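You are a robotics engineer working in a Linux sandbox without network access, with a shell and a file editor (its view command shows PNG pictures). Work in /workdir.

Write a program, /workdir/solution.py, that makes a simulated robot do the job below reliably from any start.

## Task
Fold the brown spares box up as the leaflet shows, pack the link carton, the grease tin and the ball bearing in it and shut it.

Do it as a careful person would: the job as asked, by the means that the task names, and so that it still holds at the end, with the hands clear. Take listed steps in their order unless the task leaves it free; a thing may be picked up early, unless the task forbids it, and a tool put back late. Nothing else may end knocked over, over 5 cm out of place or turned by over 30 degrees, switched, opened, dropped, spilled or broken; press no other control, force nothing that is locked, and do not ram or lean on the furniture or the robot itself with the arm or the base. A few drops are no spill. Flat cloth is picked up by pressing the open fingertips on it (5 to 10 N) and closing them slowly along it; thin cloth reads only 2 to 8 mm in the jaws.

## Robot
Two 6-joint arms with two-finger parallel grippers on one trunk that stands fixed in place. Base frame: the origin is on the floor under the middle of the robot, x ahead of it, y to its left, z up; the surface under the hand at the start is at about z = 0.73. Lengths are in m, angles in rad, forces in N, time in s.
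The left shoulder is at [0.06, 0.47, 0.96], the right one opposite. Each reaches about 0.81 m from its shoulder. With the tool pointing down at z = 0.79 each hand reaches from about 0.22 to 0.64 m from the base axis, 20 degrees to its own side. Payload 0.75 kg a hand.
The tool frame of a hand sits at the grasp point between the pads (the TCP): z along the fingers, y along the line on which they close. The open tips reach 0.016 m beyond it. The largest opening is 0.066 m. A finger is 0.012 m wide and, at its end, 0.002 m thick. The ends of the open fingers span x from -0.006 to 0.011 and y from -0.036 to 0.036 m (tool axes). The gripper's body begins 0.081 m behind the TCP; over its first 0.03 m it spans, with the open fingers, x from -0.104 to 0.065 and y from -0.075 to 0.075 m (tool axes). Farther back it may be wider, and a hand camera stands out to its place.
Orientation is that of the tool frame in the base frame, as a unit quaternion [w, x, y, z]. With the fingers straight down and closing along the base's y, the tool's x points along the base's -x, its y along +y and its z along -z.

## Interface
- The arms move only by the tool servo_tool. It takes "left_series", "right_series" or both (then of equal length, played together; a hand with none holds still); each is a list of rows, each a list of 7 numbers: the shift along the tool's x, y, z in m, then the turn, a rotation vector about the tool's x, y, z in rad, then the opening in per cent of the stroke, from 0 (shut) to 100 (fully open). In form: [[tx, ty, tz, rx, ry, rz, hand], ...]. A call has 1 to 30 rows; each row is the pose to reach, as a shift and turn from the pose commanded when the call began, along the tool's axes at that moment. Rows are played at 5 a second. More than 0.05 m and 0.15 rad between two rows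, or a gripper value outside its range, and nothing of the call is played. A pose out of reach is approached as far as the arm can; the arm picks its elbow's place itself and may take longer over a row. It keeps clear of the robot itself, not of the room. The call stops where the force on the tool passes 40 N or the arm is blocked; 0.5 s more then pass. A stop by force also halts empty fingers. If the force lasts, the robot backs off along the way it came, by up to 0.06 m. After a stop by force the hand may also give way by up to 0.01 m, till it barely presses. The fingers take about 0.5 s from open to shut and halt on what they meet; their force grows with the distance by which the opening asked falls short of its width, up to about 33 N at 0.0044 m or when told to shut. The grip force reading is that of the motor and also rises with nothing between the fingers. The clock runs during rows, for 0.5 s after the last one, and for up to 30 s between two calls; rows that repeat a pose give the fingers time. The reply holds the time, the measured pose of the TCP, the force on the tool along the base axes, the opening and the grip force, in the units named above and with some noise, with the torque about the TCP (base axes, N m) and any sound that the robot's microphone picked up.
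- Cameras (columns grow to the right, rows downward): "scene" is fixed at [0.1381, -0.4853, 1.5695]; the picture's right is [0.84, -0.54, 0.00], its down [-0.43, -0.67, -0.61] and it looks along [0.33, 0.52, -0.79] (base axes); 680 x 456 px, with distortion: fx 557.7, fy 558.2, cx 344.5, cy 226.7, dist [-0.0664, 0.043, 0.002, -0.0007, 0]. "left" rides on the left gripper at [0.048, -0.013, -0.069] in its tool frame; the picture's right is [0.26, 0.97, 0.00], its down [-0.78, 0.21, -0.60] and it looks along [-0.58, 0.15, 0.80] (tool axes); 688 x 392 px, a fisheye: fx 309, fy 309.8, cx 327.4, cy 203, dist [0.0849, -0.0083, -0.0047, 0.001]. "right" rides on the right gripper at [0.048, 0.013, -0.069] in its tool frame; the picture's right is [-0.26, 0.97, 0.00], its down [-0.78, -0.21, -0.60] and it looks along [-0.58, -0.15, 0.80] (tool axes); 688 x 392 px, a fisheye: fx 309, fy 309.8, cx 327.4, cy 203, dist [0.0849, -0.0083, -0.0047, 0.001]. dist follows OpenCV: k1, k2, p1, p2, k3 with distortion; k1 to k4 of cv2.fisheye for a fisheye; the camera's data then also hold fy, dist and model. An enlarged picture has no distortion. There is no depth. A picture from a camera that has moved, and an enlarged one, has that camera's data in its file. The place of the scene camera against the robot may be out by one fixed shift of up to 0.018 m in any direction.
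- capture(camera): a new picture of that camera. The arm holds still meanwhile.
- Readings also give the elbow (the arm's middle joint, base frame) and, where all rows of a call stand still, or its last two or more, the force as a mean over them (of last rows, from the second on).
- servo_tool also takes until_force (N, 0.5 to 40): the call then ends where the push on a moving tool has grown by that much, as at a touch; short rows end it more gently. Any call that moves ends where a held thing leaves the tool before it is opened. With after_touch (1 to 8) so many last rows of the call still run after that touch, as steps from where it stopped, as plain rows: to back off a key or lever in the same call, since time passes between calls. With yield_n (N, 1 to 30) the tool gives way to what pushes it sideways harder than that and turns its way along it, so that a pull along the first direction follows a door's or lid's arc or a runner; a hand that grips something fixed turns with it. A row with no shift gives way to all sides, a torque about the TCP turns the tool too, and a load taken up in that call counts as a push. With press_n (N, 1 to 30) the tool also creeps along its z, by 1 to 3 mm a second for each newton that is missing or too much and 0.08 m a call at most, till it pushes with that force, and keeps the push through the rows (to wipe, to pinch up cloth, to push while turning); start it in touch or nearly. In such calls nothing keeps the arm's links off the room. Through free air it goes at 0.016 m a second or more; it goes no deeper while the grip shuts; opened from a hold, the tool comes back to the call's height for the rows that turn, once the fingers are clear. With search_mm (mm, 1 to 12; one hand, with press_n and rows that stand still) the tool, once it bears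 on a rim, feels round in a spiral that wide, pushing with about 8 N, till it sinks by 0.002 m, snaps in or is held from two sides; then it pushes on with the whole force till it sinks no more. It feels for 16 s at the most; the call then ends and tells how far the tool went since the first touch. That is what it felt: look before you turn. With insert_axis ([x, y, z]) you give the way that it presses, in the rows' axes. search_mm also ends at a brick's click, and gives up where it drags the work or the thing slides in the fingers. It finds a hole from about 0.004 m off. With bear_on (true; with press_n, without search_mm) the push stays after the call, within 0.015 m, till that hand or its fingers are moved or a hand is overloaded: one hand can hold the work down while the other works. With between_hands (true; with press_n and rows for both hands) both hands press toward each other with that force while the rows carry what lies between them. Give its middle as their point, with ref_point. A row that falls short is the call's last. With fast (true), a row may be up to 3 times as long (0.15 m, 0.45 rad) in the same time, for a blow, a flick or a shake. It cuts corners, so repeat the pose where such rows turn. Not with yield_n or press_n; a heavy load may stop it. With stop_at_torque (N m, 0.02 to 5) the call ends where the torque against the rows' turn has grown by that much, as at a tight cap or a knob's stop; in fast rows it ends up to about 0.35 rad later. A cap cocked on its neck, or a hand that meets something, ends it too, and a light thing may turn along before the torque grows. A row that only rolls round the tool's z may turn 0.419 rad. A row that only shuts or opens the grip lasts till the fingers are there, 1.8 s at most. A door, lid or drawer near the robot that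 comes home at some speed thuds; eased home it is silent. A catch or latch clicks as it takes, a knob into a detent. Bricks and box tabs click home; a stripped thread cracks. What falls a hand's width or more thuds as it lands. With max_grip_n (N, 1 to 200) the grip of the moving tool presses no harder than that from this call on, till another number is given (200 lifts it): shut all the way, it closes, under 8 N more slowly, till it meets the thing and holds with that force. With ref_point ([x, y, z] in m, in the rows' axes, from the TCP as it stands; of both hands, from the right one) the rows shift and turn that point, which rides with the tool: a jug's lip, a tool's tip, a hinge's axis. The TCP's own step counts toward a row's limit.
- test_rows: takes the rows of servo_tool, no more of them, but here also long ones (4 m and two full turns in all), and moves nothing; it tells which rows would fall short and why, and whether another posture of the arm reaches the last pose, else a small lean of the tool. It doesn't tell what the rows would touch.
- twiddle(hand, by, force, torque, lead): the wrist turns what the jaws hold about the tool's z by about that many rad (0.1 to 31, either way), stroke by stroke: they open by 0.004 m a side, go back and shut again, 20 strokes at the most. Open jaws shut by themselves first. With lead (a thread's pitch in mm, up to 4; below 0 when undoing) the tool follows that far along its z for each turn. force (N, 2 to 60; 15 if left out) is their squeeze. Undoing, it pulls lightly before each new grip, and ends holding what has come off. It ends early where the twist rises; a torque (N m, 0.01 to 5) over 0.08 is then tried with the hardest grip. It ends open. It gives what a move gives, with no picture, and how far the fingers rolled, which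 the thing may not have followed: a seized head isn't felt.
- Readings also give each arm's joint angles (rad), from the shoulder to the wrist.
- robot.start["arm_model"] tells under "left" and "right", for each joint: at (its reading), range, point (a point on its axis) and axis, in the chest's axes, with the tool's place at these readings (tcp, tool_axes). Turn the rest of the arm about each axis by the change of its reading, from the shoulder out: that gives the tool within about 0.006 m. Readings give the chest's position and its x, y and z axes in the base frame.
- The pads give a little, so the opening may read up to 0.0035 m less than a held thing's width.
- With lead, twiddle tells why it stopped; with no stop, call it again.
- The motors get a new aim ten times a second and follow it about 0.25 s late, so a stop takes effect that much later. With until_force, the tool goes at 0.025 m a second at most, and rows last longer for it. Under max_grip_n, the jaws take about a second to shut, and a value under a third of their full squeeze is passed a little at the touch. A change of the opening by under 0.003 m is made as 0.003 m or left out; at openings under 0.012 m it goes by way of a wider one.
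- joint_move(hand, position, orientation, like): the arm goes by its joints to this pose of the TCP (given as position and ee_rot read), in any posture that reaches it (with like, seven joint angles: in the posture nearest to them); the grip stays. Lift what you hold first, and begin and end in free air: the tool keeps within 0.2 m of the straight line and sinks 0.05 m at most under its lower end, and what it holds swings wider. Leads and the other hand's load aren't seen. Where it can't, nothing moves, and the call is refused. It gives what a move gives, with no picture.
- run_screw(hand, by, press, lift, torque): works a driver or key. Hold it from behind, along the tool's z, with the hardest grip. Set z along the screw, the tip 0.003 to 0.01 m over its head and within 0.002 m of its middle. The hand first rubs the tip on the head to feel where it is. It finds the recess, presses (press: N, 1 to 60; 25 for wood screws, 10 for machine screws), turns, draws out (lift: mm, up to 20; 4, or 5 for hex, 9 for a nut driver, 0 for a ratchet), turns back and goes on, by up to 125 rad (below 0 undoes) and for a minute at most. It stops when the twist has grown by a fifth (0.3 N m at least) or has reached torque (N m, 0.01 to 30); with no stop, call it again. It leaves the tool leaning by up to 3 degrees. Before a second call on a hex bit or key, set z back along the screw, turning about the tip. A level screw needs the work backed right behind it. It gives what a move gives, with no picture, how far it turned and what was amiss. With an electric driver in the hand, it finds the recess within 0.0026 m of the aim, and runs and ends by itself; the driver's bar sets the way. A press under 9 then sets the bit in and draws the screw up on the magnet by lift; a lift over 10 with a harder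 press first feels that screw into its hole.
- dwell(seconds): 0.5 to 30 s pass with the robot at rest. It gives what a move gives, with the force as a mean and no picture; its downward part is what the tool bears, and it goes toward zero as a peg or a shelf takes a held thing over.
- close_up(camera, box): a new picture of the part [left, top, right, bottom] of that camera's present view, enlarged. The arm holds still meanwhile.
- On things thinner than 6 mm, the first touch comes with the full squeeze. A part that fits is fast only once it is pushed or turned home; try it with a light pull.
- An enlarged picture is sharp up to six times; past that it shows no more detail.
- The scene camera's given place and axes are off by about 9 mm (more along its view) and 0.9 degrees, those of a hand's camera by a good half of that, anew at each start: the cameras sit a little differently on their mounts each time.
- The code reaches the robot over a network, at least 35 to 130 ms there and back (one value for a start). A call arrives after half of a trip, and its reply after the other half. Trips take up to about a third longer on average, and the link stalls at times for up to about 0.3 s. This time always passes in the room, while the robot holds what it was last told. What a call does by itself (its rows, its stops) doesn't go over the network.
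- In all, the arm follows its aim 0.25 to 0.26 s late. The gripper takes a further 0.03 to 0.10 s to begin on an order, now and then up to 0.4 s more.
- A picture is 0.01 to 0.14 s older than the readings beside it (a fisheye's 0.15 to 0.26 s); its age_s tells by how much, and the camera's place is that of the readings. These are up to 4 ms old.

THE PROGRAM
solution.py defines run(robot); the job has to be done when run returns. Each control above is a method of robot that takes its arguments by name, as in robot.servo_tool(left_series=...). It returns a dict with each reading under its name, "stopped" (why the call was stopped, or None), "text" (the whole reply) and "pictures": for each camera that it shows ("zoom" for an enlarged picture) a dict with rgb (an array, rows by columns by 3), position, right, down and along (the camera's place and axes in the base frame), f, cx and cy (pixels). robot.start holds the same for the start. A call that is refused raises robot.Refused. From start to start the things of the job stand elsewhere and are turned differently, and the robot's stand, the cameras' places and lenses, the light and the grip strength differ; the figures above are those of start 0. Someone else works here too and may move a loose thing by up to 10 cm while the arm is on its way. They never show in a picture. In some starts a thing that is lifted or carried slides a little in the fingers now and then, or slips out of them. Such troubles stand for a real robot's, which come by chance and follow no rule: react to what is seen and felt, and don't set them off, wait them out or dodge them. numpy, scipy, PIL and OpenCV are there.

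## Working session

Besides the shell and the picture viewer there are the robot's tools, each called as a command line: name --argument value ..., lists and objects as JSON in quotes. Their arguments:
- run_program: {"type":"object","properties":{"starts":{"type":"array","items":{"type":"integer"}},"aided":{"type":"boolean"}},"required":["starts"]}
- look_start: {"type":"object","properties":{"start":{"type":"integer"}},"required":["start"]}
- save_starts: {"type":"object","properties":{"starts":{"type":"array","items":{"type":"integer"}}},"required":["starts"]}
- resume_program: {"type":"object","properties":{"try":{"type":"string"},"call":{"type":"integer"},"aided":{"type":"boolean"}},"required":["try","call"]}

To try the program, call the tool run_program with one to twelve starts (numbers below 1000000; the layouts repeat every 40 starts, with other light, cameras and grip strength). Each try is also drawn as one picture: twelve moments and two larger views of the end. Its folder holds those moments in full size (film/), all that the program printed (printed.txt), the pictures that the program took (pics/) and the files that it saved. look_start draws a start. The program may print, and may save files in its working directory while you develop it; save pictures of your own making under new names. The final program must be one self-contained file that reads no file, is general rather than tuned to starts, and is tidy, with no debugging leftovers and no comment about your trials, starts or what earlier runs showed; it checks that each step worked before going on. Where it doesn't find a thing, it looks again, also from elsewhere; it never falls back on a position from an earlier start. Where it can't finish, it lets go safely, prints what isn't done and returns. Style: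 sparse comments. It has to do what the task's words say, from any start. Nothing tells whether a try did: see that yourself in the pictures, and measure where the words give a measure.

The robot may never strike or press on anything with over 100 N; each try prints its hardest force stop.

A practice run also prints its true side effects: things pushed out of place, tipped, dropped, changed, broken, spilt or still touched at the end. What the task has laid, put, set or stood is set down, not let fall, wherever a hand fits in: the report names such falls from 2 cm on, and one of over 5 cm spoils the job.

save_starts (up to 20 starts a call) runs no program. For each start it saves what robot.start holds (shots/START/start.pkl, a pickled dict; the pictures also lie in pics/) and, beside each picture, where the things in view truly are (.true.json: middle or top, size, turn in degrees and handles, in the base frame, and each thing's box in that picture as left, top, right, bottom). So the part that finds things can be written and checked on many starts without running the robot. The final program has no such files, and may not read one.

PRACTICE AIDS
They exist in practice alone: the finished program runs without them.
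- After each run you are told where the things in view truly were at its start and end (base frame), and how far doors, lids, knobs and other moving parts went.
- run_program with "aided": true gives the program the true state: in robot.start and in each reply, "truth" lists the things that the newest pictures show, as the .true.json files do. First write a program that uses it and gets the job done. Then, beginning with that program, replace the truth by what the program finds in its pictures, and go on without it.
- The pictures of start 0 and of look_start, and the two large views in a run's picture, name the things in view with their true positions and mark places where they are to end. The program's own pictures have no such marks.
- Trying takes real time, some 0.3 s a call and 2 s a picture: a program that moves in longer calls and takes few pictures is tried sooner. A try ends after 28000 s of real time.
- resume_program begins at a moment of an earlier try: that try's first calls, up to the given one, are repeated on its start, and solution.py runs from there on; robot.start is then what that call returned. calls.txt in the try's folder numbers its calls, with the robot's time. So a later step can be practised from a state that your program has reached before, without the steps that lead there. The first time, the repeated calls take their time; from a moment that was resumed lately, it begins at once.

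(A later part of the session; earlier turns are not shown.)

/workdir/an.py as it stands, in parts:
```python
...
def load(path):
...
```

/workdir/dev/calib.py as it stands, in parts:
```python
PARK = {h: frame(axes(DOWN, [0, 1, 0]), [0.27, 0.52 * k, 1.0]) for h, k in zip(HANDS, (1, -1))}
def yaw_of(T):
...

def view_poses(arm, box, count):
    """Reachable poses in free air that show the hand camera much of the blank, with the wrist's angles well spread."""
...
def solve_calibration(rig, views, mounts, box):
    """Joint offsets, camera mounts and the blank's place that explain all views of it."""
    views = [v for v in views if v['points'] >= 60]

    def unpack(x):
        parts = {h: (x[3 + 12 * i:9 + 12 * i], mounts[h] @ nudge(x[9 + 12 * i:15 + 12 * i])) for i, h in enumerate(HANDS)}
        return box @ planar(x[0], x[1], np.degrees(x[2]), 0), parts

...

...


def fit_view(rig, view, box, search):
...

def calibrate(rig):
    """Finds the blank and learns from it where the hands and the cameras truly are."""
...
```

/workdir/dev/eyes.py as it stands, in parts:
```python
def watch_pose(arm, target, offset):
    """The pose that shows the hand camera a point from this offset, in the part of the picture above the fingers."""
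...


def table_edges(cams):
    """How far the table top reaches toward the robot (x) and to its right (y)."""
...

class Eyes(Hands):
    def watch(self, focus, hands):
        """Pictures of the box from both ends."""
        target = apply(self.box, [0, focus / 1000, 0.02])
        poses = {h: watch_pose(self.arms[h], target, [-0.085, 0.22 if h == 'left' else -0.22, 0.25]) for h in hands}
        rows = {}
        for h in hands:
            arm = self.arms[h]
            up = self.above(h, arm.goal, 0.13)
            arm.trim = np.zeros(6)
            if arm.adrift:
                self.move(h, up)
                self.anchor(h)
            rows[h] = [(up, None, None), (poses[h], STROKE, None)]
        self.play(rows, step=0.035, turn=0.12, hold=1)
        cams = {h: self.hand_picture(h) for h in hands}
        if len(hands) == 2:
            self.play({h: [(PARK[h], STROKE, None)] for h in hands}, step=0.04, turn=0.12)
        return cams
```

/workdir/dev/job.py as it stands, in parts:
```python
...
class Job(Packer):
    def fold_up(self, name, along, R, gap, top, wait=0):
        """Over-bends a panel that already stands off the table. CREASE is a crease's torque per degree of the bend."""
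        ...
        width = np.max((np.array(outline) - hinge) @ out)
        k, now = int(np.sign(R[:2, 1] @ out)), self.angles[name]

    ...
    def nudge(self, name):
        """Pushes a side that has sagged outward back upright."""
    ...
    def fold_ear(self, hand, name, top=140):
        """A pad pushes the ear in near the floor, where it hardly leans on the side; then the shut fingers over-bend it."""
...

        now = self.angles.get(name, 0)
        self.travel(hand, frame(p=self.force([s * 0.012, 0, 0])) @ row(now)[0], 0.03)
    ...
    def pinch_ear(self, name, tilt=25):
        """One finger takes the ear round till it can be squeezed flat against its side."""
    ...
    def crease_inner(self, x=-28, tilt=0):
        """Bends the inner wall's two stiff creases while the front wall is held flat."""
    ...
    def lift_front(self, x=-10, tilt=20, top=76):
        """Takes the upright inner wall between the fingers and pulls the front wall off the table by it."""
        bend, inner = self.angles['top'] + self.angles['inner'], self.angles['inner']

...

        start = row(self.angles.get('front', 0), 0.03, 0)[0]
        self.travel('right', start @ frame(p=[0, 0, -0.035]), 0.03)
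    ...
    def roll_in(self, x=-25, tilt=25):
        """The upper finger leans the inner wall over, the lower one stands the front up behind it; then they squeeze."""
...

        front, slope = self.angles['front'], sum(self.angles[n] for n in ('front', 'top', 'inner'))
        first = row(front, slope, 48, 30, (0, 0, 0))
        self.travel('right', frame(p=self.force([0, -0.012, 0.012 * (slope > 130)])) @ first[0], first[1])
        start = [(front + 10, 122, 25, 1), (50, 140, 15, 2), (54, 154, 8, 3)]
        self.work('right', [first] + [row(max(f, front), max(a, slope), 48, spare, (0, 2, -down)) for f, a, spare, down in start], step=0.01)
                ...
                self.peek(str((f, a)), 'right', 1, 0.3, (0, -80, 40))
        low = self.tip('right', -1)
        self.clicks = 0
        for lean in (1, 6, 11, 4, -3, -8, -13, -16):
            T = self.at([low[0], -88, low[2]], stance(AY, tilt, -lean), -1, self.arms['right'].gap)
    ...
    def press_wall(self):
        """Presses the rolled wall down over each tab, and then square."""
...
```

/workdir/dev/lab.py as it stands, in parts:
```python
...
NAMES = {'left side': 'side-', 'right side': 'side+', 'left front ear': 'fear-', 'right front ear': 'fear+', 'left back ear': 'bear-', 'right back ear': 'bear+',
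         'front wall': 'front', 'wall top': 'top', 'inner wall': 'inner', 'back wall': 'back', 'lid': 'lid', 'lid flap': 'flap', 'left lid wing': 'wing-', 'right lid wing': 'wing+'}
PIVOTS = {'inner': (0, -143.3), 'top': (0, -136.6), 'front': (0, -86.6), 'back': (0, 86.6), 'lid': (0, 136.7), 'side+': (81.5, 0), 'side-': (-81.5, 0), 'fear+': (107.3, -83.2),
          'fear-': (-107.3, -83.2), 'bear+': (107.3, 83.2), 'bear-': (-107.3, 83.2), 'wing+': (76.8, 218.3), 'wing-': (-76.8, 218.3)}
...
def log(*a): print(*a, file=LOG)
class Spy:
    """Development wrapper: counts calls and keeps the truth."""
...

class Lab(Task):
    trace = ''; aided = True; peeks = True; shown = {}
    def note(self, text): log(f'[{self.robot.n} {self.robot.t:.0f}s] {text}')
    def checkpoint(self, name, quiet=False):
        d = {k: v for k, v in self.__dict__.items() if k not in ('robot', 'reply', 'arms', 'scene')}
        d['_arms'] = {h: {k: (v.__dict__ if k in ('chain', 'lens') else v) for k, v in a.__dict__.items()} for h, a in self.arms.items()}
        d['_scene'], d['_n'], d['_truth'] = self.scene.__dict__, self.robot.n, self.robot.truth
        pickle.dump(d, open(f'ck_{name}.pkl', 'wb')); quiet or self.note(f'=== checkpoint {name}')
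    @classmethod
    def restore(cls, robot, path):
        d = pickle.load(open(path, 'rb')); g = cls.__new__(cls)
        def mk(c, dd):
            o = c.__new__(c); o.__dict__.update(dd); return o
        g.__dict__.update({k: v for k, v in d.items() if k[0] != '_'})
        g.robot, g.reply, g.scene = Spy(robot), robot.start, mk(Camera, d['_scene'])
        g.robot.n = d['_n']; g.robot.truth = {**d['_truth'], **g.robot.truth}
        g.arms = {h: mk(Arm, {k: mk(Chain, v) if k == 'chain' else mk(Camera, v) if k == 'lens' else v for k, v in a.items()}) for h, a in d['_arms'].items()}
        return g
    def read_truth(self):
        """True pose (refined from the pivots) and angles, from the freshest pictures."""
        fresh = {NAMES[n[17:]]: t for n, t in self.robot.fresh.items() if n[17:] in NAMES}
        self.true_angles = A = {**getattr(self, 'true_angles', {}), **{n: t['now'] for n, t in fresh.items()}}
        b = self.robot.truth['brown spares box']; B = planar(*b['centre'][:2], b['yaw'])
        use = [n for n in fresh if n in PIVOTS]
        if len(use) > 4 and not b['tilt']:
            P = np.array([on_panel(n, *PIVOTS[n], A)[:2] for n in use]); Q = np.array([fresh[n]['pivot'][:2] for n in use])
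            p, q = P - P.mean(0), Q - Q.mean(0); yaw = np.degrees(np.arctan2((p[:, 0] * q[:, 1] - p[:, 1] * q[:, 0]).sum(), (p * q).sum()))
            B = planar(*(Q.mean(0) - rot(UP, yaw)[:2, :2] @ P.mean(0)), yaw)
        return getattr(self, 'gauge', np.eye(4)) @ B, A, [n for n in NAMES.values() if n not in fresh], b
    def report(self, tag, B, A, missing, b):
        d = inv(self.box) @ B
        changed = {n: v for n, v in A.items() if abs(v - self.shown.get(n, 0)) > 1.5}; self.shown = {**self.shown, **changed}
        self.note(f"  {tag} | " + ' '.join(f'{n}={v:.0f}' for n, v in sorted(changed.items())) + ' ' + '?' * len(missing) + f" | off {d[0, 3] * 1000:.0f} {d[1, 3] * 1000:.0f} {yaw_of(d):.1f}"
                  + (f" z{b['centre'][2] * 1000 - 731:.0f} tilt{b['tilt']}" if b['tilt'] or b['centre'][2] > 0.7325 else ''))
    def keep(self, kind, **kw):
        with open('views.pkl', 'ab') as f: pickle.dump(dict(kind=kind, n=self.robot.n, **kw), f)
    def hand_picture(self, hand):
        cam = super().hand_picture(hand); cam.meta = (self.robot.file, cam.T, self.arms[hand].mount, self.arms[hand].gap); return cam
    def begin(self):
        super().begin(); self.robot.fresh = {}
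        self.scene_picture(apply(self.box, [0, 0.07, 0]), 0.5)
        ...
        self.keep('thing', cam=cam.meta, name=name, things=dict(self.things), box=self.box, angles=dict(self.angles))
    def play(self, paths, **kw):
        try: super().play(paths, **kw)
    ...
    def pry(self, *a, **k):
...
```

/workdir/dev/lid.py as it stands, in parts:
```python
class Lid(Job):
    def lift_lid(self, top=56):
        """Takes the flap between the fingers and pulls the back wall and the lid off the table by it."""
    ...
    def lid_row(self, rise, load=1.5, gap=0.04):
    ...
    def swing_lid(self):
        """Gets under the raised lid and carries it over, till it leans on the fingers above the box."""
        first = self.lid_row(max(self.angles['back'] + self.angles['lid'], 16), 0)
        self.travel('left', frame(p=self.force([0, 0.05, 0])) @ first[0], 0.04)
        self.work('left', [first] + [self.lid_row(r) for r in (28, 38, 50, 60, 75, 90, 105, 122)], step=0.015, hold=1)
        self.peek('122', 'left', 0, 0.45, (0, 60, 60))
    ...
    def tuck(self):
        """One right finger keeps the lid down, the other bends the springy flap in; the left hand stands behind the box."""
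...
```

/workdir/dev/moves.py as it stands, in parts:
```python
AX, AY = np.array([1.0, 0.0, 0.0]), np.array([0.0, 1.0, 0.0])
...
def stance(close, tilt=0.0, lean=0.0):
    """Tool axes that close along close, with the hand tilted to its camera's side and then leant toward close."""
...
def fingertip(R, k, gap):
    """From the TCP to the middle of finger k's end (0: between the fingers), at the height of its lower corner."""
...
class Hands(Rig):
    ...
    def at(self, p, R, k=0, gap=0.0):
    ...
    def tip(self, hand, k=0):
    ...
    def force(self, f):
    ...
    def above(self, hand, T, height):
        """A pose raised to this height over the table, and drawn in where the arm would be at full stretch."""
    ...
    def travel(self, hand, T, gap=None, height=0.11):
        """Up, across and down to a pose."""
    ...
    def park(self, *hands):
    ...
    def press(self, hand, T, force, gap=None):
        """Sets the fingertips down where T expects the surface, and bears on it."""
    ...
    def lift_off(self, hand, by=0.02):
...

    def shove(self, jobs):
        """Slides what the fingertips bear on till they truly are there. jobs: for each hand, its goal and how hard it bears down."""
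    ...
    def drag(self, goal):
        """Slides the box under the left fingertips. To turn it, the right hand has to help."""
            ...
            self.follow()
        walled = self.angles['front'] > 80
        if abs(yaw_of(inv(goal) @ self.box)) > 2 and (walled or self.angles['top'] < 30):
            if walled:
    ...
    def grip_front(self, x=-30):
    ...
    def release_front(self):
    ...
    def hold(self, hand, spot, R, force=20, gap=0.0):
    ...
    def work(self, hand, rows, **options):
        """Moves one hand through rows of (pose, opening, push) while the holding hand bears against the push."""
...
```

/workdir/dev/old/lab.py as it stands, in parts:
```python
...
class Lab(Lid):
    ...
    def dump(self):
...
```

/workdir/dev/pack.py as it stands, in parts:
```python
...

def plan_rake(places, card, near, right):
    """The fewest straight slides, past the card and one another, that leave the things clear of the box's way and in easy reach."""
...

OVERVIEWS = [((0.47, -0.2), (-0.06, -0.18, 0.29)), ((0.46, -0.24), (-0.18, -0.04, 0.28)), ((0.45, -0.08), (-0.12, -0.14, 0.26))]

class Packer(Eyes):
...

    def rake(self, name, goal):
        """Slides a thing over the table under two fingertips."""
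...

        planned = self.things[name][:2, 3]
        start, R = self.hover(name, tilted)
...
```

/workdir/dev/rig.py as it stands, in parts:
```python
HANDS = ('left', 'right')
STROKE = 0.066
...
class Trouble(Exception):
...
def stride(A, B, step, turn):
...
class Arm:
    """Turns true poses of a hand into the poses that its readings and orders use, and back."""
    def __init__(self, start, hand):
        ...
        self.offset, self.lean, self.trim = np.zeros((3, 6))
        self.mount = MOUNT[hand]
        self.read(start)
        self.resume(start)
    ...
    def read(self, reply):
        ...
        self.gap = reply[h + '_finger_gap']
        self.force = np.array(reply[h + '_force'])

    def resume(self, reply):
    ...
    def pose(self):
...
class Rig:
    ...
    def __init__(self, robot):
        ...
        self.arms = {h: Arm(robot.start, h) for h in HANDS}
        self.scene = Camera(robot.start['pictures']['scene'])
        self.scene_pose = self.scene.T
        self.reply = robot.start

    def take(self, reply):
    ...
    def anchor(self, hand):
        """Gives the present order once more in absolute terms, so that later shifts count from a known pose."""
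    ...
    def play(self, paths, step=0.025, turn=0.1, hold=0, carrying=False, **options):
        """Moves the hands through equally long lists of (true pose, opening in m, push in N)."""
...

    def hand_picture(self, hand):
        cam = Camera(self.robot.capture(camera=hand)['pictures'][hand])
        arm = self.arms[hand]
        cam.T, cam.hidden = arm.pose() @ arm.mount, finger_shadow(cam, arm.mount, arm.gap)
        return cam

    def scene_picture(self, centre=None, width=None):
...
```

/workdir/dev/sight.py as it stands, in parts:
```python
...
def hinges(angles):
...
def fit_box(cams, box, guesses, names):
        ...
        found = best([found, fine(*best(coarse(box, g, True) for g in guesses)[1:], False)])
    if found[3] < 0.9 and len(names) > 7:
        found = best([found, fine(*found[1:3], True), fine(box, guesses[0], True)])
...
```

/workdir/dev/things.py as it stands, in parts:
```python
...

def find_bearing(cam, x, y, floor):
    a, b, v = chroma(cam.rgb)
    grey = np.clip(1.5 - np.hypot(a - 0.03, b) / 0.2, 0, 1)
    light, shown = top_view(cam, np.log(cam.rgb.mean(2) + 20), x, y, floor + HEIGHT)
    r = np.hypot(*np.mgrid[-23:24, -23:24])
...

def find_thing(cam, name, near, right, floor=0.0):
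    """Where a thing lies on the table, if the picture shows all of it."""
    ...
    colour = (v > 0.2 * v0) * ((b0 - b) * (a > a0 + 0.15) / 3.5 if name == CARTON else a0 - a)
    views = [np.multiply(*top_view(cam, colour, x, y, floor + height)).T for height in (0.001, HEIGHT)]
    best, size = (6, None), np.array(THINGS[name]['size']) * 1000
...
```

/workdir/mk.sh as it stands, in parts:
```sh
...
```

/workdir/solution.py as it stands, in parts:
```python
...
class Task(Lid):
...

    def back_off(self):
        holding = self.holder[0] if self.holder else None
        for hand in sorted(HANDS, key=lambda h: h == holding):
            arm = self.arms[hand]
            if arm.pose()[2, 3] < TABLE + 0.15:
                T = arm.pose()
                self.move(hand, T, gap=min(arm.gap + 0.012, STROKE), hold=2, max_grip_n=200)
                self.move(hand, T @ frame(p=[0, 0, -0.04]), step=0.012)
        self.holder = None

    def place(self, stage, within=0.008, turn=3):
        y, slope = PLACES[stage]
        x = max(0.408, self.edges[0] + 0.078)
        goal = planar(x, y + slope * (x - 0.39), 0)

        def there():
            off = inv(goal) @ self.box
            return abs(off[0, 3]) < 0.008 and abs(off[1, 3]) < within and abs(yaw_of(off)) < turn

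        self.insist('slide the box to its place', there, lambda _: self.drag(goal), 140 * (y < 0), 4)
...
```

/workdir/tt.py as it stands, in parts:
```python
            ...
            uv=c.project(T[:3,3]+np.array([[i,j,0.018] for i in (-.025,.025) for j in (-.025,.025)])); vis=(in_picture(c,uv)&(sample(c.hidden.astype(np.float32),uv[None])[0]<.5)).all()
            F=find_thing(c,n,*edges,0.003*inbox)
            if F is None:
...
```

```bash
cd /workdir; cp -r dev dev/../dev_aided_backup 2>/dev/null; python3 - <<'E'
import re
def sub(path,*pairs):
    s=open(path).read()
    for a,b in pairs:
        assert s.count(a)>=1,(path,a)
        s=s.replace(a,b)
    open(path,'w').write(s)
def between(path,a,b=None):
    s=open(path).read(); i=s.index(a); return s[i:s.index(b,i)] if b else s[i:]

sub('dev/sight.py',("if found[3] < 0.9 and","if found[3] < 0.93 and"))
sub('dev/things.py',("def find_bearing(cam, x, y, floor):","def find_bearing(cam, x, y):"),("floor + HEIGHT","HEIGHT"),(", right, floor=0.0):",", right):"),("x, y, floor)","x, y)"),("floor + height","height"),("(0.001, HEIGHT)","(0.002, HEIGHT)"))
sub('tt.py',(",0.003*inbox)",")"))

sub('dev/rig.py',
 (between('dev/rig.py',"    def hand_picture"),'''    def hand_picture(self, hand):
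        self.take(self.robot.capture(camera=hand))
        cam, arm = Camera(self.reply['pictures'][hand]), self.arms[hand]
        cam.T, cam.hidden = arm.pose() @ arm.mount, finger_shadow(cam, arm.mount, arm.gap)
        return cam
'''),
 ("""        self.scene = Camera(robot.start['pictures']['scene'])
        self.scene_pose = self.scene.T
""",""),
 ("        self.mount = MOUNT[hand]\n","        self.mount, self.lens = MOUNT[hand], Camera(start['pictures'][hand])\n"),
 ("        self.force = np.array(reply[h + '_force'])\n","        self.force = np.array(reply[h + '_force'])\n"))

sub('dev/calib.py',
 (between('dev/calib.py',"def calibrate"),'''def spot_blank(rig):
    """The flat blank's rough place, from the scene camera or else from a hand's."""
    for hand in (None, *HANDS):
        if hand:
            offset = [-0.1, 0.2 if hand == 'left' else -0.2, 0.3]
            rig.move(hand, watch_pose(rig.arms[hand], np.array([0.42, 0.16, TABLE]), offset), hold=1)
            cam = rig.hand_picture(hand)
            rig.move(hand, PARK[hand])
        else:
            cam = Camera(rig.robot.capture(camera='scene')['pictures']['scene'])
        place, score = search_blank(cam, (0.42, 0.1), 0.25, range(-50, 51, 2))
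        if score > 0.3:
            return planar(*place)
    raise Trouble('the blank is not in view')


def calibrate(rig):
    """Finds the blank and learns from it where the hands and their cameras truly are."""
    rig.play({h: [(PARK[h], STROKE, None)] for h in HANDS}, step=0.035)
    for h in HANDS:
        rig.anchor(h)
    for _ in range(3):
        box, views, mounts = spot_blank(rig), [], dict(MOUNT)
        for h, arm in rig.arms.items():
            fits = []
            for T in view_poses(arm, box, 8):
                rig.move(h, T, step=0.035, turn=0.12, hold=1)
                view = dict(hand=h, cam=rig.hand_picture(h), q=arm.q)
                if not fits or max(f[1] for f in fits) < 0.97:
                    fits.append(fit_mount(view['cam'], h, arm.gap))
                    arm.mount = mounts[h] = max(fits, key=lambda f: f[1])[0]
                fit_view(rig, view, box, True)
                views.append(view)
            rig.move(h, PARK[h], step=0.035, turn=0.12)
        for _ in range(2):
            box = solve_calibration(rig, views, mounts, box)
            for view in views:
                fit_view(rig, view, box, False)
        box = solve_calibration(rig, views, mounts, box)
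        rig.views = [(v['hand'][0], v['points'], round(v['miss'], 1)) for v in views]
        agreed = all(sum(v['miss'] < 8 for v in views if v['hand'] == h) >= 6 for h in HANDS)
        for arm in rig.arms.values():
            arm.offset = arm.offset * agreed
            arm.goal = arm.pose()
        if agreed:
            return box
    raise Trouble('the views of the blank do not agree')
'''),
 ("    views = [v for v in views if v['points'] >= 60]\n","    views = [v for v in views if v['points'] >= 60]\n    if not views:\n        return box\n"),
 ("def view_poses(",between('dev/eyes.py',"def watch_pose","def table_edges")+"def view_poses("))
sub('dev/eyes.py',(between('dev/eyes.py',"def watch_pose","def table_edges"),""),
 (between('dev/eyes.py',"class Eyes"),'''class Eyes(Hands):
    def watch(self, focus, hands):
        """Pictures of the box from both ends, and from different sides of its middle."""
        target = np.clip(apply(self.box, [0, focus / 1000, 0.02]), [0.37, -0.14, 0], [0.47, 0.3, 1])
        rows = {}
        for h in hands:
            arm, k = self.arms[h], 1 if h == 'left' else -1
            aside = -0.085 if len(hands) == 1 else -0.15 if k * target[1] < 0 else -0.01
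            up = self.above(h, arm.goal, 0.13)
            arm.trim = np.zeros(6)
            if arm.adrift:
                self.move(h, up)
                self.anchor(h)
            rows[h] = [(up, None, None), (watch_pose(arm, target, [aside, 0.22 * k, 0.25]), STROKE, None)]
        self.play(rows, step=0.035, turn=0.12, hold=1)
        cams = [self.hand_picture(h) for h in hands]
        if len(hands) == 2:
            self.play({h: [(PARK[h], STROKE, None)] for h in hands}, step=0.04, turn=0.12)
        return cams

    def look(self, focus=0, hands=HANDS):
        """Brings the box's place and angles up to date, with what the last step should have done as a second guess."""
        guesses = [self.angles] + [{**self.angles, **self.hoped}] * bool(self.hoped)
        self.hoped = {}
        for aim in (focus, focus + 40, focus - 60, focus + 100):
            box, angles, fit = fit_box(self.watch(aim, hands), self.box, guesses, self.loose)
            self.note(f'    fit {fit:.2f}')
            if fit > 0.55:
                near = stride(box, self.box, 0.04, 0.2) < 1
                self.box, self.angles = box, angles
                if self.holder:
                    self.holder = (*self.holder[:2], inv(self.arms[self.holder[0]].pose()) @ box)
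                if near:
                    return
        raise Trouble('the box is not to be seen')
'''))

sub('dev/pack.py',
 (between('dev/pack.py',"OVERVIEWS =","    def rake"),'''# Points on the table, and the right hand camera's offset from them.
OVERVIEWS = [((0.47, -0.2), (-0.06, -0.18, 0.29)), ((0.46, -0.24), (-0.18, -0.04, 0.28)), ((0.45, -0.08), (-0.12, -0.14, 0.26)),
             ((0.58, -0.24), (-0.18, -0.06, 0.24)), ((0.34, -0.12), (-0.03, -0.12, 0.26)), ((0.55, -0.04), (-0.14, -0.18, 0.24))]


class Packer(Eyes):
    def fingers_at(self, p, height, R):
        return frame(R, [*p[:2], TABLE + height] - fingertip(R, 0, 0))

    def overview(self, target, offset):
        self.travel('right', watch_pose(self.arms['right'], np.r_[target, TABLE + HEIGHT], offset), STROKE, 0.13)
        return self.hand_picture('right')

    def find_things(self, names, inside=False):
        """Looks from one place after another till all these things have been seen."""
        into_box = [(apply(self.box, [x, 0, 0])[:2], (-0.04, -0.08, 0.25)) for x in (0, 0.05)]
        found = {}
        for view in into_box + OVERVIEWS if inside else OVERVIEWS + into_box:
            cam = self.overview(*view)
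            found.update({n: T for n in names if n not in found and (T := find_thing(cam, n, *self.edges)) is not None})
            if len(found) == len(names):
                self.things.update(found)
                return
        raise Trouble('cannot find the ' + ' or the '.join(n for n in names if n not in found))

    def hover(self, name, stance_for):
        """Brings the open fingers over a thing and looks again. Gives its place and the stance, or None if it has moved."""
        T, R = self.things[name], stance_for(self.things[name])
        height = 0.075 if np.abs(apply(inv(self.box), T[:3, 3])[:2]).max() < 0.15 and self.angles['front'] > 12 else HEIGHT + 0.04
        self.travel('right', self.fingers_at(T[:3, 3], height, R) @ frame(p=[0.012, 0, 0]), STROKE, 0.085)
        seen = find_thing(self.hand_picture('right'), name, *self.edges)
        if seen is not None and np.linalg.norm((seen - T)[:2, 3]) < 0.012:
            return seen[:2, 3], stance_for(seen)
        return None

'''),
 (between('dev/pack.py',"        planned = self.things"),'''        if found := self.hover(name, tilted):
            start, R = found
            C = self.press('right', self.fingers_at(start, HEIGHT, R), 5, 0.028)
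            self.shove({'right': (frame(p=np.r_[goal - start, 0]) @ C, 6)})
            self.lift_off('right')

    def stow(self, names=tuple(THINGS)):
        """Slides the things out of the box's way and into easy reach."""
        for _ in range(10):
            self.find_things(names)
            card = apply(self.box, (placed_panels(np.eye(4), self.angles)[0, OWNER] @ SPOT[..., None])[:, :3, 0])[:, :2]
            plan = plan_rake({n: self.things[n][:2, 3] for n in names}, card, *self.edges)
            if not plan:
                return
            self.note(f'rake {plan[0][0]} {self.things[plan[0][0]][:2, 3].round(3)} {plan[0][1].round(2)}')
            self.attempt(self.rake, *plan[0])

    def holds(self, name):
        return abs(self.arms['right'].gap - THINGS[name]['size'][1]) < 0.005

    def carry(self, goal):
        """Takes what the right hand holds to a pose, just clear of the walls."""
        up, over, close = (frame(T[:3, :3], [*T[:2, 3], goal[2, 3] + z]) for T, z in ((self.arms['right'].goal, 0.066), (goal, 0.066), (goal, 0.024)))
        self.move('right', up, over, step=0.015, turn=0.07, carrying=True)
        self.move('right', close, step=0.012, carrying=True)
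        self.move('right', goal, step=0.006, hold=1, carrying=True)

    def put_in(self, name):
        arm, thing = self.arms['right'], THINGS[name]
        if found := self.hover(name, lambda T: stance(T[:3, 1] * np.sign(T[:3, 1] @ [-0.5, 0.87, 0]) if name == CARTON else AY, 12)):
            p, R = found
            source = self.fingers_at(p, 0.002, R)
            self.move('right', self.fingers_at(p, HEIGHT + 0.025, R))
            self.settle('right', self.fingers_at(p, HEIGHT + 0.008, R))
            self.move('right', source, step=0.008, hold=1)
            self.move('right', source, gap=0, hold=6, max_grip_n=thing['grip'])
            try:
                if self.holds(name):
                    self.carry(self.at([*thing['spot'], 4], stance(AY, 12)))
            except Trouble as trouble:
                self.note(f'CARRY {trouble}')
                if self.holds(name):
                    self.carry(source)
            self.move('right', arm.goal, gap=thing['size'][1] + 0.009, hold=2, max_grip_n=200)
            self.move('right', self.above('right', arm.goal, 0.095), step=0.02)
'''))

sub('dev/moves.py',
 ("    def shove(",'''    def back_off(self):
        """Both hands let go of whatever they touch."""
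        holding, self.holder = self.holder and self.holder[0], None
        for hand in sorted(HANDS, key=lambda h: h == holding):
            arm = self.arms[hand]
            if arm.pose()[2, 3] < TABLE + 0.2:
                T = arm.pose()
                self.move(hand, T, gap=min(arm.gap + 0.012, STROKE), hold=2, max_grip_n=200)
                self.move(hand, T @ frame(p=[0, 0, -0.04]), step=0.012)

    def attempt(self, act, *args):
        """Does something that may be stopped on the way; the next look tells what came of it."""
        try:
            act(*args)
        except (Trouble, self.robot.Refused) as trouble:
            self.note(f'TROUBLE {trouble}')
            self.back_off()

    def shove('''),
 ("        walled = self.angles['front'] > 80\n","        walled = 'front' not in self.loose\n"),
 ("self.angles['top'] < 30)","self.angles['bend'] < 40)"))

sub('dev/job.py',
 ("bend, inner = self.angles['top'] + self.angles['inner'], self.angles['inner']","bend, inner = self.angles['bend'], self.angles['inner']"),
 ("self.angles.get('front', 0)","self.angles['front']"),("self.angles.get(name, 0)","self.angles[name]"),
 ("sum(self.angles[n] for n in ('front', 'top', 'inner'))","self.angles['front'] + self.angles['bend']"),
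 ("""        low = self.tip('right', -1)
        self.clicks = 0
""",'''
    def straddle_wall(self, x=-25, tilt=25):
        """Takes the rolled wall between the fingers afresh."""
        R = stance(AY, tilt, -1)
        self.travel('right', self.at([x, -91, 66], R, -1, 0.045), 0.045)
        self.work('right', [(self.at([x, -91, 21], R, -1, 0.045), 0.045, None), (self.at([x, -88, 21], R, -1, 0.008), 0.008, None)], step=0.008, hold=1)

    def seat_wall(self, tilt=25):
        """Rocks the squeezed wall, so that the inner one slides down and its tabs find their slots."""
        low = self.tip('right', -1)
'''),
 ("        first = row(front, slope, 48, 30, (0, 0, 0))\n","        first = row(front, slope, 48, 30, (0, 0, 0))\n        self.clicks = 0\n"))

sub('dev/lid.py',
 ("""        first = self.lid_row(max(self.angles['back'] + self.angles['lid'], 16), 0)
""","""        rise = np.clip(self.angles['back'] + self.angles['lid'], 16, 115)
        first = self.lid_row(rise, 0)
"""),("for r in (28, 38, 50, 60, 75, 90, 105, 122)]","for r in (28, 38, 50, 60, 75, 90, 105, 122) if r > rise]"))
E
cat > dev/main.py <<'E'
# Where the box stands for each stage so that both arms reach: y, and how y changes with the box's x.
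PLACES = dict(prising=(0.16, 0.7), sides=(0.15, -0.3), front=(0.108, -0.75), packing=(-0.035, -0.3), lid=(-0.112, 0.9), wings=(-0.12, -0.3))
SIGNS = {'-': -1, '+': 1}
# How each panel is prised up: closing direction, a point of its crease, the way out to its edge, its length, the hand's tilt.
PRISING = {'bend': (AY, (0, -136.6), -AY, 53.4, 12), 'flap': (AY, (0, 300), AY, 40, 0),
           **{'side' + end: (AX, (81.5 * s, 0), s * AX, 50.1, 0) for end, s in SIGNS.items()},
           **{'wing' + end: (AX, (77 * s, 235), s * AX, 41.6, 0) for end, s in SIGNS.items()}}
WALLED = {'side-': 89, 'side+': 89, 'fear-': 90, 'fear+': 90, 'front': 89.5, 'bend': 179}


class Task(Lid):
    def survey(self, focus=0):
        """Takes the hands off the box and looks at it."""
        holding = self.holder and self.holder[0]
        self.attempt(self.park, *[h for h in HANDS if h != holding])
        self.attempt(self.let_go)
        self.look(focus)

    def insist(self, what, done, act, focus=0, tries=3):
        """Repeats a step till the pictures show that it has worked."""
        for attempt in range(tries):
            if done():
                return
            self.note(f'{what} #{attempt}')
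            self.attempt(act, attempt)
            self.survey(focus)
        if not done():
            raise Trouble(f'could not {what}')

    def place(self, stage, within=0.008, turn=3):
        y, slope = PLACES[stage]
        x = max(0.408, self.edges[0] + 0.078)
        goal = planar(x, y + slope * (x - 0.39), 0)

        def there():
            off = inv(goal) @ self.box
            return abs(off[0, 3]) < max(within, 0.01) and abs(off[1, 3]) < within and abs(yaw_of(off)) < turn

        self.insist('slide the box to its place', there, lambda _: self.drag(goal), 140 * (y < 0), 5)

    def prise(self, name):
        on_lid = name[0] in 'wf'

        def act(attempt):
            self.place('lid' if on_lid else 'prising', 0.012, 4)
            self.hoped = {name: 17 if name == 'bend' else 25}
            self.pry(*PRISING[name], (2.7, 3.1, 2.3)[attempt % 3])

        self.insist(f'prise up the {name}', lambda: self.angles[name] > (10 if name == 'bend' else 15), act, 160 * on_lid, 6)

    def least(self, kind):
        return min(self.angles[kind + end] for end in SIGNS)

    def begin(self):
        self.box = calibrate(self)
        self.angles, self.hoped, self.loose, self.things = hinges(dict.fromkeys(RANGES, 0.0)), {}, list(RANGES), {}
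        self.edges = table_edges([self.overview(*view) for view in OVERVIEWS[1::-1]])
        self.stow()
        self.survey()

    def raise_panels(self):
        self.place('prising')
        for name in ('bend', 'side-', 'side+'):
            self.prise(name)

    def fold_sides(self):
        for end, s in SIGNS.items():
            def act(attempt):
                self.prise('side' + end)
                self.place('sides', 0.016)
                self.hold('right', (-22 * s, -50), stance(-AX, 42), gap=STROKE)
                self.hoped = {'side' + end: 92, 'bear' + end: -38, 'fear' + end: -38}
                self.fold_up('side' + end, 20, stance(AX, 22 if s > 0 else 14, 8 * s), STROKE, min(154 + 4 * attempt, 162), 6)

            self.insist('fold a side up', lambda: self.angles['side' + end] > 84, act, tries=4)

    def fold_ears(self):
        def ears(hand, kind):
            for end in SIGNS:
                if self.angles[kind + end] < 55:
                    self.hoped.update({kind + end: 70, 'side' + end: self.angles['side' + end] - 7})
                    self.fold_ear(hand, kind + end)

        def back(_):
            self.place('sides', 0.016)
            self.hold('right', (0, -56), stance(-AX, 43), 18)
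            ears('left', 'bear')

        def front(_):
            self.place('front')
            self.hold('left', (0, 28), stance(AX, 38), 18)
            ears('right', 'fear')

        def upright(_):
            self.place('front', 0.014)
            self.hold('right', (0, -40), stance(-AX, 38), 18)
            for name in ('side-', 'side+'):
                if self.angles[name] < 86:
                    self.hoped[name] = 92
                    self.nudge(name)

        self.insist('fold the back ears in', lambda: self.least('bear') > 55, back, tries=4)
        self.insist('fold the front ears in', lambda: self.least('fear') > 55, front, tries=4)
        self.insist('set the sides upright', lambda: self.least('side') > 85, upright)

    def fold_front(self):
        def crease(_):
            self.prise('bend')
            self.place('front', 0.014)
            self.hoped = dict(bend=68)
            self.crease_inner()

        def lift(_):
            self.place('front', 0.012, 15)
            self.hold('left', (8, 20), stance(AX, 42), 25)
            self.hoped = {'front': 34, 'bend': 50, 'side-': 80, 'side+': 80}
            self.lift_front()

        def roll(_):
            self.place('front', 0.014, 15)
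            self.hold('left', (8, 20), stance(AX, 42), 25)
            self.hoped = WALLED
            self.roll_in() if self.angles['front'] < 75 else self.straddle_wall()
            self.seat_wall()
            self.press_wall()

        self.insist('crease the inner wall', lambda: self.angles['bend'] > 52, crease)
        self.insist('raise the front wall', lambda: self.angles['front'] > 15, lift)
        self.clicks = 0
        self.insist('roll the inner wall in', lambda: self.angles['front'] > 78 and self.clicks >= 2, roll, tries=4)
        self.angles = hinges({**self.angles, **WALLED})
        self.loose = [name for name in self.loose if name not in WALLED]

    def crease_ears(self):
        def pinch(_):
            self.place('front', 0.02, 6)
            self.grip_front()
            for name in ('bear-', 'bear+'):
                if self.angles[name] < 86:
                    self.hoped[name] = 91
                    self.pinch_ear(name)
            self.park('left')
            self.release_front()

        self.insist('crease the back ears', lambda: self.least('bear') > 86, pinch)

    def pack(self):
        def off_spot(name):
            return np.linalg.norm(apply(inv(self.box), self.things[name][:3, 3])[:2] * 1000 - THINGS[name]['spot'])

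        def inside(name):
            return np.abs(apply(inv(self.box), self.things[name][:3, 3])[:2]).max() < 0.075

        self.stow()
        self.survey()
        for _ in range(10):
            self.place('packing', 0.012)
            self.find_things(THINGS, any(map(inside, THINGS)))
            astray = [name for name in THINGS if inside(name) and off_spot(name) > 14]
            outside = [name for name in THINGS if not inside(name)]
            self.note(f'packing: astray {astray} outside {outside} ' + ' '.join(f'{off_spot(n):.0f}' for n in THINGS))
            if astray:
                self.attempt(self.rake, astray[0], apply(self.box, np.r_[THINGS[astray[0]]['spot'], 0] / 1000)[:2])
            elif outside:
                self.stow(outside)
                self.attempt(self.put_in, outside[0])
            else:
                return
            self.survey(60)
        raise Trouble('could not pack all three things')

    def raise_lid_panels(self):
        self.place('lid')
        for name in ('wing-', 'wing+', 'flap'):
            self.prise(name)

    def fold_lid_panels(self):
        for end, s in (('+', 1), ('-', -1)):
            def act(attempt):
                self.prise('wing' + end)
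                self.place('wings', 0.014)
                self.hold('right', (-25 * s, 173), stance(AX, -22), 20, 0.03)
                self.hoped = {'wing' + end: 102}
                self.fold_up('wing' + end, 254, stance(AX, 20 if s > 0 else 10, 7 * s), STROKE, min(166 + 3 * attempt, 172), 5)

            self.insist('fold a wing up', lambda: self.angles['wing' + end] > 95, act, 160, 4)

        def flap(attempt):
            self.prise('flap')
            self.place('wings', 0.014)
            self.hold('right', (0, 170), stance(AX, -23), 20, 0.045)
            self.hoped = dict(flap=66)
            self.fold_up('flap', 0, stance(AY, 0, 20), 0.04, 120 + 8 * attempt)

        self.insist('fold the flap up', lambda: self.angles['flap'] > 52, flap, 160)

    def shut(self):
        def rise():
            return self.angles['back'] + self.angles['lid']

        def act(_):
            if rise() < 8:
                self.place('wings', 0.014)
            self.grip_front()
            if rise() < 8:
                self.hoped = dict(back=13)
                self.lift_lid()
                self.look(160, ['left'])
            self.hoped = dict(back=90, lid=62)
            self.swing_lid()
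            self.look(0, ['right'])
            self.hoped = dict(back=89, lid=91)
            self.tuck()
            self.lift_off('right')
            self.move('left', frame(p=self.force([0, 0.03, 0])) @ self.arms['left'].goal)

        self.loose = ['back', 'lid']
        self.insist('shut the lid', lambda: rise() > 171, act, 60)

    STEPS = ('begin', 'raise_panels', 'fold_sides', 'fold_ears', 'fold_front', 'crease_ears', 'pack', 'raise_lid_panels', 'fold_lid_panels', 'shut')
E
python3 - <<'E'
s=open('/workdir/dev/lab.py').read()
i=s.index("class Lab(Task)")
s=s[:i]+'''class Lab(Task):
    trace = ''; peeks = True; shown = {}
    def note(self, text): log(f'[{self.robot.n} {self.robot.t:.0f}s] {text}')
    @property
    def aided(self): return bool(self.robot.truth)
    def checkpoint(self, name, quiet=False):
        d = {k: v for k, v in self.__dict__.items() if k not in ('robot', 'reply', 'arms', 'cams')}
        d['_arms'] = {h: {k: (v.__dict__ if k in ('chain', 'lens') else v) for k, v in a.__dict__.items()} for h, a in self.arms.items()}
        d['_n'], d['_truth'] = self.robot.n, self.robot.truth
        pickle.dump(d, open(f'ck_{name}.pkl', 'wb')); quiet or self.note(f'=== checkpoint {name}')
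    @classmethod
    def restore(cls, robot, path):
        d = pickle.load(open(path, 'rb')); g = cls.__new__(cls)
        def mk(c, dd):
            o = c.__new__(c); o.__dict__.update(dd); return o
        g.__dict__.update({k: v for k, v in d.items() if k[0] != '_'})
        g.robot, g.reply = Spy(robot), robot.start
        g.robot.n = d['_n']; g.robot.truth = {**d['_truth'], **g.robot.truth}
        g.arms = {h: mk(Arm, {k: mk(Chain, v) if k == 'chain' else mk(Camera, v) if k == 'lens' else v for k, v in a.items()}) for h, a in d['_arms'].items()}
        return g
    def scene_picture(self, centre, width):
        if 'scene_' not in self.__dict__:
            self.scene_ = {k: v for k, v in Camera(self.robot.capture(camera='scene')['pictures']['scene']).__dict__.items()}
        scene = Camera.__new__(Camera); scene.__dict__.update(self.scene_)
        rows, cols = scene.rgb.shape[:2]; u, v = scene.project(centre)
        w = min(width * scene.f[0] / np.linalg.norm(scene.T[:3, 3] - centre), cols) / 2; h = w * rows / cols
        u, v = np.clip(u, w, cols - w), np.clip(v, h, rows - h)
        self.robot.close_up(camera='scene', box=[int(u - w), int(v - h), int(u + w), int(v + h)])
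    def read_truth(self):
        """True pose (refined from the pivots) and angles, from the freshest pictures."""
        fresh = {NAMES[n[17:]]: t for n, t in self.robot.fresh.items() if n[17:] in NAMES}
        self.true_angles = A = {**getattr(self, 'true_angles', {}), **{n: t['now'] for n, t in fresh.items()}}
        b = self.robot.truth['brown spares box']; B = planar(*b['centre'][:2], b['yaw'])
        use = [n for n in fresh if n in PIVOTS]
        if len(use) > 4 and not b['tilt']:
            P = np.array([on_panel(n, *PIVOTS[n], A)[:2] for n in use]); Q = np.array([fresh[n]['pivot'][:2] for n in use])
            p, q = P - P.mean(0), Q - Q.mean(0); yaw = np.degrees(np.arctan2((p[:, 0] * q[:, 1] - p[:, 1] * q[:, 0]).sum(), (p * q).sum()))
            B = planar(*(Q.mean(0) - rot(UP, yaw)[:2, :2] @ P.mean(0)), yaw)
        self.__dict__.setdefault('gauge', self.box @ inv(B))
        return self.gauge @ B, A, [n for n in NAMES.values() if n not in fresh], b
    def report(self, tag, B, A, missing, b, before=None):
        d = inv(self.box if before is None else before) @ B
        changed = {n: v for n, v in A.items() if abs(v - self.shown.get(n, 0)) > 1.5}; self.shown = {**self.shown, **changed}
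        self.note(f"  {tag} | " + ' '.join(f'{n}={v:.0f}' for n, v in sorted(changed.items())) + f" | off {d[0, 3] * 1000:.0f} {d[1, 3] * 1000:.0f} {yaw_of(d):.1f}"
                  + (f" z{b['centre'][2] * 1000 - 731:.0f} tilt{b['tilt']}" if b['tilt'] or b['centre'][2] > 0.7325 else ''))
    def keep(self, kind, **kw):
        with open('views.pkl', 'ab') as f: pickle.dump(dict(kind=kind, n=self.robot.n, **kw), f)
    def hand_picture(self, hand):
        cam = super().hand_picture(hand); cam.meta = (self.robot.file, cam.T, self.arms[hand].mount, self.arms[hand].gap); self.cams = {**getattr(self, 'cams', {}), hand: cam.meta}; return cam
    def stow(self, *a):
        if 'gauge' not in self.__dict__:
            self.note(f'edges {np.round(self.edges, 3)} views {[(a, b, float(c)) for a, b, c in self.views if c > 5 or b < 100]}')
            if self.aided: self.robot.fresh = {}; self.scene_picture(apply(self.box, [0, 0.07, 0]), 0.5); self.read_truth()
            else: self.gauge = np.eye(4)
        super().stow(*a)
    def survey(self, focus=0):
        if self.aided: self.robot.fresh = {}; self.scene_picture(apply(self.box, [0, focus / 1000, 0.02]), 0.5); self.early = self.read_truth()[2]
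        super().survey(focus); self.checkpoint(str(self.robot.n), True)
    def look(self, focus=0, hands=HANDS):
        self.robot.fresh, self.cams, before, hoped = {}, {}, (self.box, dict(self.angles)), dict(self.hoped)
        try: super().look(focus, hands)
        finally:
            tag = f'look ({self.box[0, 3]:.3f} {self.box[1, 3]:.3f} {yaw_of(self.box):.0f})'
            if self.aided:
                t = list(self.read_truth()); t[2] = [n for n in t[2] if n in getattr(self, 'early', t[2])]; self.early = list(NAMES.values())
                A = {**t[1], 'bend': t[1].get('top', 0) + t[1].get('inner', 0)}; d = inv(t[0]) @ self.box
                wrong = ' '.join(f'{n}:{self.angles[n]:.0f}/{A[n]:.0f}' for n in self.loose if n in A and n not in t[2] and abs(A[n] - self.angles[n]) > 4.5)
                self.report(tag + (f' WRONG {wrong}' if wrong else '') + (f' POSE {(d[:2, 3] * 1000).round(1)} {yaw_of(d):.1f}' if stride(d, np.eye(4), 0.0035, 0.02) > 1 else ''), *t, before[0])
            else:
                t = (self.box, {n: a for n, a in self.angles.items() if n != 'bend'}, [], dict(tilt=0, centre=[0, 0, 0])); self.report(tag, *t, before[0])
            self.keep('box', cams=self.cams, before=before, hoped=hoped, loose=self.loose, box=t[0], angles=dict(t[1]), missing=t[2], focus=focus, aided=self.aided)
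    def peek(self, tag='', h=None, k=0, size=0.4, at=(0, 0, 30)):
        if not (self.peeks and self.aided): return
        self.robot.fresh = {}; self.scene_picture(apply(self.box, np.array(at) / 1000), size)
        self.report(f'peek {tag} ' + ('' if h is None else f"tip {self.tip(h, k).round(1)} F {self.arms[h].force} gap {self.arms[h].gap * 1000:.0f}"), *self.read_truth())
    def true_things(self):
        return {n: self.gauge @ planar(*t['centre'][:2], t['yaw']) for n, t in self.robot.fresh.items() if n in THINGS}
    def overview(self, *a):
        self.robot.fresh = {}; cam = super().overview(*a)
        if 'gauge' in self.__dict__: self.keep('things', cam=cam.meta, things=self.true_things(), box=self.box)
        return cam
    def find_things(self, names, *a):
        n = self.robot.n; super().find_things(names, *a)
        for name in names:
            if name in self.robot.truth:
                t = self.robot.truth[name]; d = (self.things[name] - self.gauge @ planar(*t['centre'][:2], 0))[:2, 3] * 1000
                if np.abs(d).max() > 8: self.note(f'WRONG {name} {d.round()} true {t["centre"]} tilt {t.get("tilt")}')
        if self.robot.n - n > 5: self.note(f'    found after {self.robot.n - n} calls')
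    def hover(self, name, f):
        self.robot.fresh = {}; r = super().hover(name, f)
        self.keep('thing', cam=self.cams['right'], name=name, things=self.true_things(), box=self.box)
        if r is None: self.note(f'MOVED? {name} from {self.things[name][:2, 3].round(3)} true {self.robot.truth.get(name, {}).get("centre")}')
        return r
'''+s[s.index("    def play(self, paths, **kw):"):]
open('/workdir/dev/lab.py','w').write(s)
E
./mk.sh lab x; python3 -m pyflakes solution.py 2>/dev/null | head
cat > t10.py <<'E'
from vd import *
import json
st=pickle.load(open('shots/12/start.pkl','rb')); arms={h:Arm(st,h) for h in HANDS}
def q_of(h,T):
    a=arms[h]; q=a.chain.solve(PARK[h],a.q)[0]
    for s in np.linspace(0,1,8): q,m=a.chain.solve(blend(PARK[h],T,s),q)
    return q,m
for x in (0.37,0.41,0.47):
  for y in (-0.14,-0.01,0.01,0.15,0.3):
    out=[]
    for h,k in zip(HANDS,(1,-1)):
        T=watch_pose(arms[h],np.array([x,y,0.75]),[-0.15 if k*y<0 else -0.01,0.22*k,0.25]); q,m=q_of(h,T); w=apply(T,[0,0,-0.2])
        out.append(f'{h[0]} miss{m*1000:.0f} reach{np.linalg.norm(w-arms[h].chain.shoulder):.2f} tcp{T[:3,3].round(2)} q3 {q[2]:.2f} q5 {q[4]:.2f} q6 {q[5]:.1f}')
    print(x,y,*out)
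a=arms['right']; c=a.lens; hid=finger_shadow(c,a.mount,STROKE).astype(np.float32)
Ts=[watch_pose(a,np.r_[t,0.748],o) for t,o in OVERVIEWS+[((0.41,-0.04),(-0.04,-0.08,0.25)),((0.46,-0.04),(-0.04,-0.08,0.25))]]
for T in Ts: q,m=q_of('right',T); print(T[:3,3].round(2),q.round(2),round(m*1000))
for y in np.arange(0.1,-0.42,-0.04):
    row=''
    for x in np.arange(0.28,0.72,0.04):
        P=np.array([[x+i,y+j,0.748] for i in (-.035,.035) for j in (-.035,.035)]); n=''
        for k,T in enumerate(Ts[:6]):
            uv=c.pixels(apply(inv(T@a.mount),P))
            if (in_picture(c,uv)&(sample(hid,uv[None])[0]<.5)).all(): n+=str(k)
        row+=f'{n:7s}'
    print(f'{y:5.2f}',row)
E
python3 t10.py
```

```text
built
0.37 -0.14 l miss0 reach0.44 tcp[0.27 0.02 0.96] q3 1.71 q5 0.75 q6 0.1 r miss0 reach0.38 tcp[ 0.37 -0.29  0.95] q3 1.97 q5 1.14 q6 -1.4
0.37 -0.01 l miss0 reach0.34 tcp[0.27 0.15 0.96] q3 2.14 q5 0.68 q6 -0.2 r miss0 reach0.44 tcp[ 0.37 -0.16  0.95] q3 1.72 q5 1.08 q6 -1.1
0.37 0.01 l miss0 reach0.44 tcp[0.37 0.16 0.95] q3 1.72 q5 1.08 q6 -1.1 r miss0 reach0.34 tcp[ 0.27 -0.15  0.96] q3 2.14 q5 0.68 q6 -0.2
0.37 0.15 l miss0 reach0.38 tcp[0.37 0.3  0.95] q3 1.98 q5 1.14 q6 -1.5 r miss0 reach0.45 tcp[ 0.27 -0.01  0.96] q3 1.67 q5 0.76 q6 0.1
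0.37 0.3 l miss0 reach0.37 tcp[0.37 0.45 0.95] q3 2.02 q5 1.30 q6 -1.9 r miss0 reach0.58 tcp[0.27 0.14 0.96] q3 0.78 q5 1.12 q6 0.2
0.41 -0.14 l miss0 reach0.46 tcp[0.31 0.02 0.96] q3 1.63 q5 0.78 q6 -0.0 r miss0 reach0.42 tcp[ 0.41 -0.29  0.95] q3 1.82 q5 1.18 q6 -1.4
0.41 -0.01 l miss0 reach0.36 tcp[0.31 0.15 0.96] q3 2.06 q5 0.70 q6 -0.3 r miss0 reach0.47 tcp[ 0.41 -0.16  0.95] q3 1.57 q5 1.14 q6 -1.1
0.41 0.01 l miss0 reach0.47 tcp[0.41 0.16 0.95] q3 1.57 q5 1.14 q6 -1.1 r miss0 reach0.36 tcp[ 0.31 -0.15  0.96] q3 2.06 q5 0.70 q6 -0.3
0.41 0.15 l miss0 reach0.42 tcp[0.41 0.3  0.95] q3 1.83 q5 1.19 q6 -1.5 r miss0 reach0.47 tcp[ 0.31 -0.01  0.96] q3 1.59 q5 0.79 q6 -0.0
0.41 0.3 l miss0 reach0.41 tcp[0.41 0.45 0.95] q3 1.87 q5 1.32 q6 -1.8 r miss0 reach0.59 tcp[0.31 0.14 0.96] q3 0.60 q5 1.20 q6 0.2
0.47 -0.14 l miss0 reach0.49 tcp[0.37 0.02 0.96] q3 1.46 q5 0.85 q6 -0.2 r miss0 reach0.47 tcp[ 0.47 -0.29  0.95] q3 1.56 q5 1.27 q6 -1.4
0.47 -0.01 l miss0 reach0.40 tcp[0.37 0.15 0.96] q3 1.90 q5 0.76 q6 -0.5 r miss0 reach0.52 tcp[ 0.47 -0.16  0.95] q3 1.30 q5 1.26 q6 -1.2
0.47 0.01 l miss0 reach0.52 tcp[0.47 0.16 0.95] q3 1.30 q5 1.26 q6 -1.2 r miss0 reach0.40 tcp[ 0.37 -0.15  0.96] q3 1.90 q5 0.76 q6 -0.5
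0.47 0.15 l miss0 reach0.47 tcp[0.47 0.3  0.95] q3 1.57 q5 1.27 q6 -1.5 r miss0 reach0.50 tcp[ 0.37 -0.01  0.96] q3 1.42 q5 0.86 q6 -0.1
0.47 0.3 l miss0 reach0.46 tcp[0.47 0.45 0.95] q3 1.61 q5 1.38 q6 -1.8 r miss99 reach0.62 tcp[0.37 0.14 0.96] q3 0.25 q5 1.48 q6 0.1
[ 0.43 -0.32  0.98] [ 0.26  0.14  1.69  0.24  1.28 -1.1 ] 0
[ 0.34 -0.27  0.97] [ 0.62 -0.15  2.06 -0.01  0.98  0.36] 0
[ 0.38 -0.17  0.95] [ 0.69  0.15  1.78  0.15  0.98 -0.28] 0
[ 0.47 -0.28  0.94] [ 0.4   0.17  1.81  0.08  0.84 -0.01] 0
[ 0.33 -0.19  0.94] [ 0.75  0.15  1.79  0.13  1.18 -0.66] 0
[ 0.46 -0.17  0.94] [ 0.57  0.31  1.6   0.28  0.89 -0.53] 0
[ 0.4  -0.08  0.93] [ 0.83  0.63  1.08  0.08  1.47 -0.32] 0
[ 0.45 -0.08  0.93] [ 0.76  0.8   0.77  0.08  1.61 -0.38] 0
 0.10        45     145    14     04     034    024    024    025    025    025    
 0.06 2      4      145    145    04     0234   024    025    025    025    025    
 0.02 2      4      14     145    045    02345  02     025    025    025    025    
-0.02        24     4      124    0245   0235   025    025    025    025    02     
-0.06        4      24     124    02     0235   0235   025    05     0             
-0.10        4      4      124    024    02     0235   05     05     5      1      
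-0.14 4      4      4      14     02     02     023    05     15     1      13     
-0.18 0      0      04     014    0124   0124   0123   0135   135    135    135    
-0.22               0      01     014    0124   01234  01234  1345   1345   1345   
-0.26                      1      01     0124   01234  01234  12345  1235   135    
-0.30                      1      1      1      01234  0123   0123   012    01235  
-0.34                      1      1             3      023    023    02     02     
-0.38                      1      1      1      3      3      03     0      0      
```

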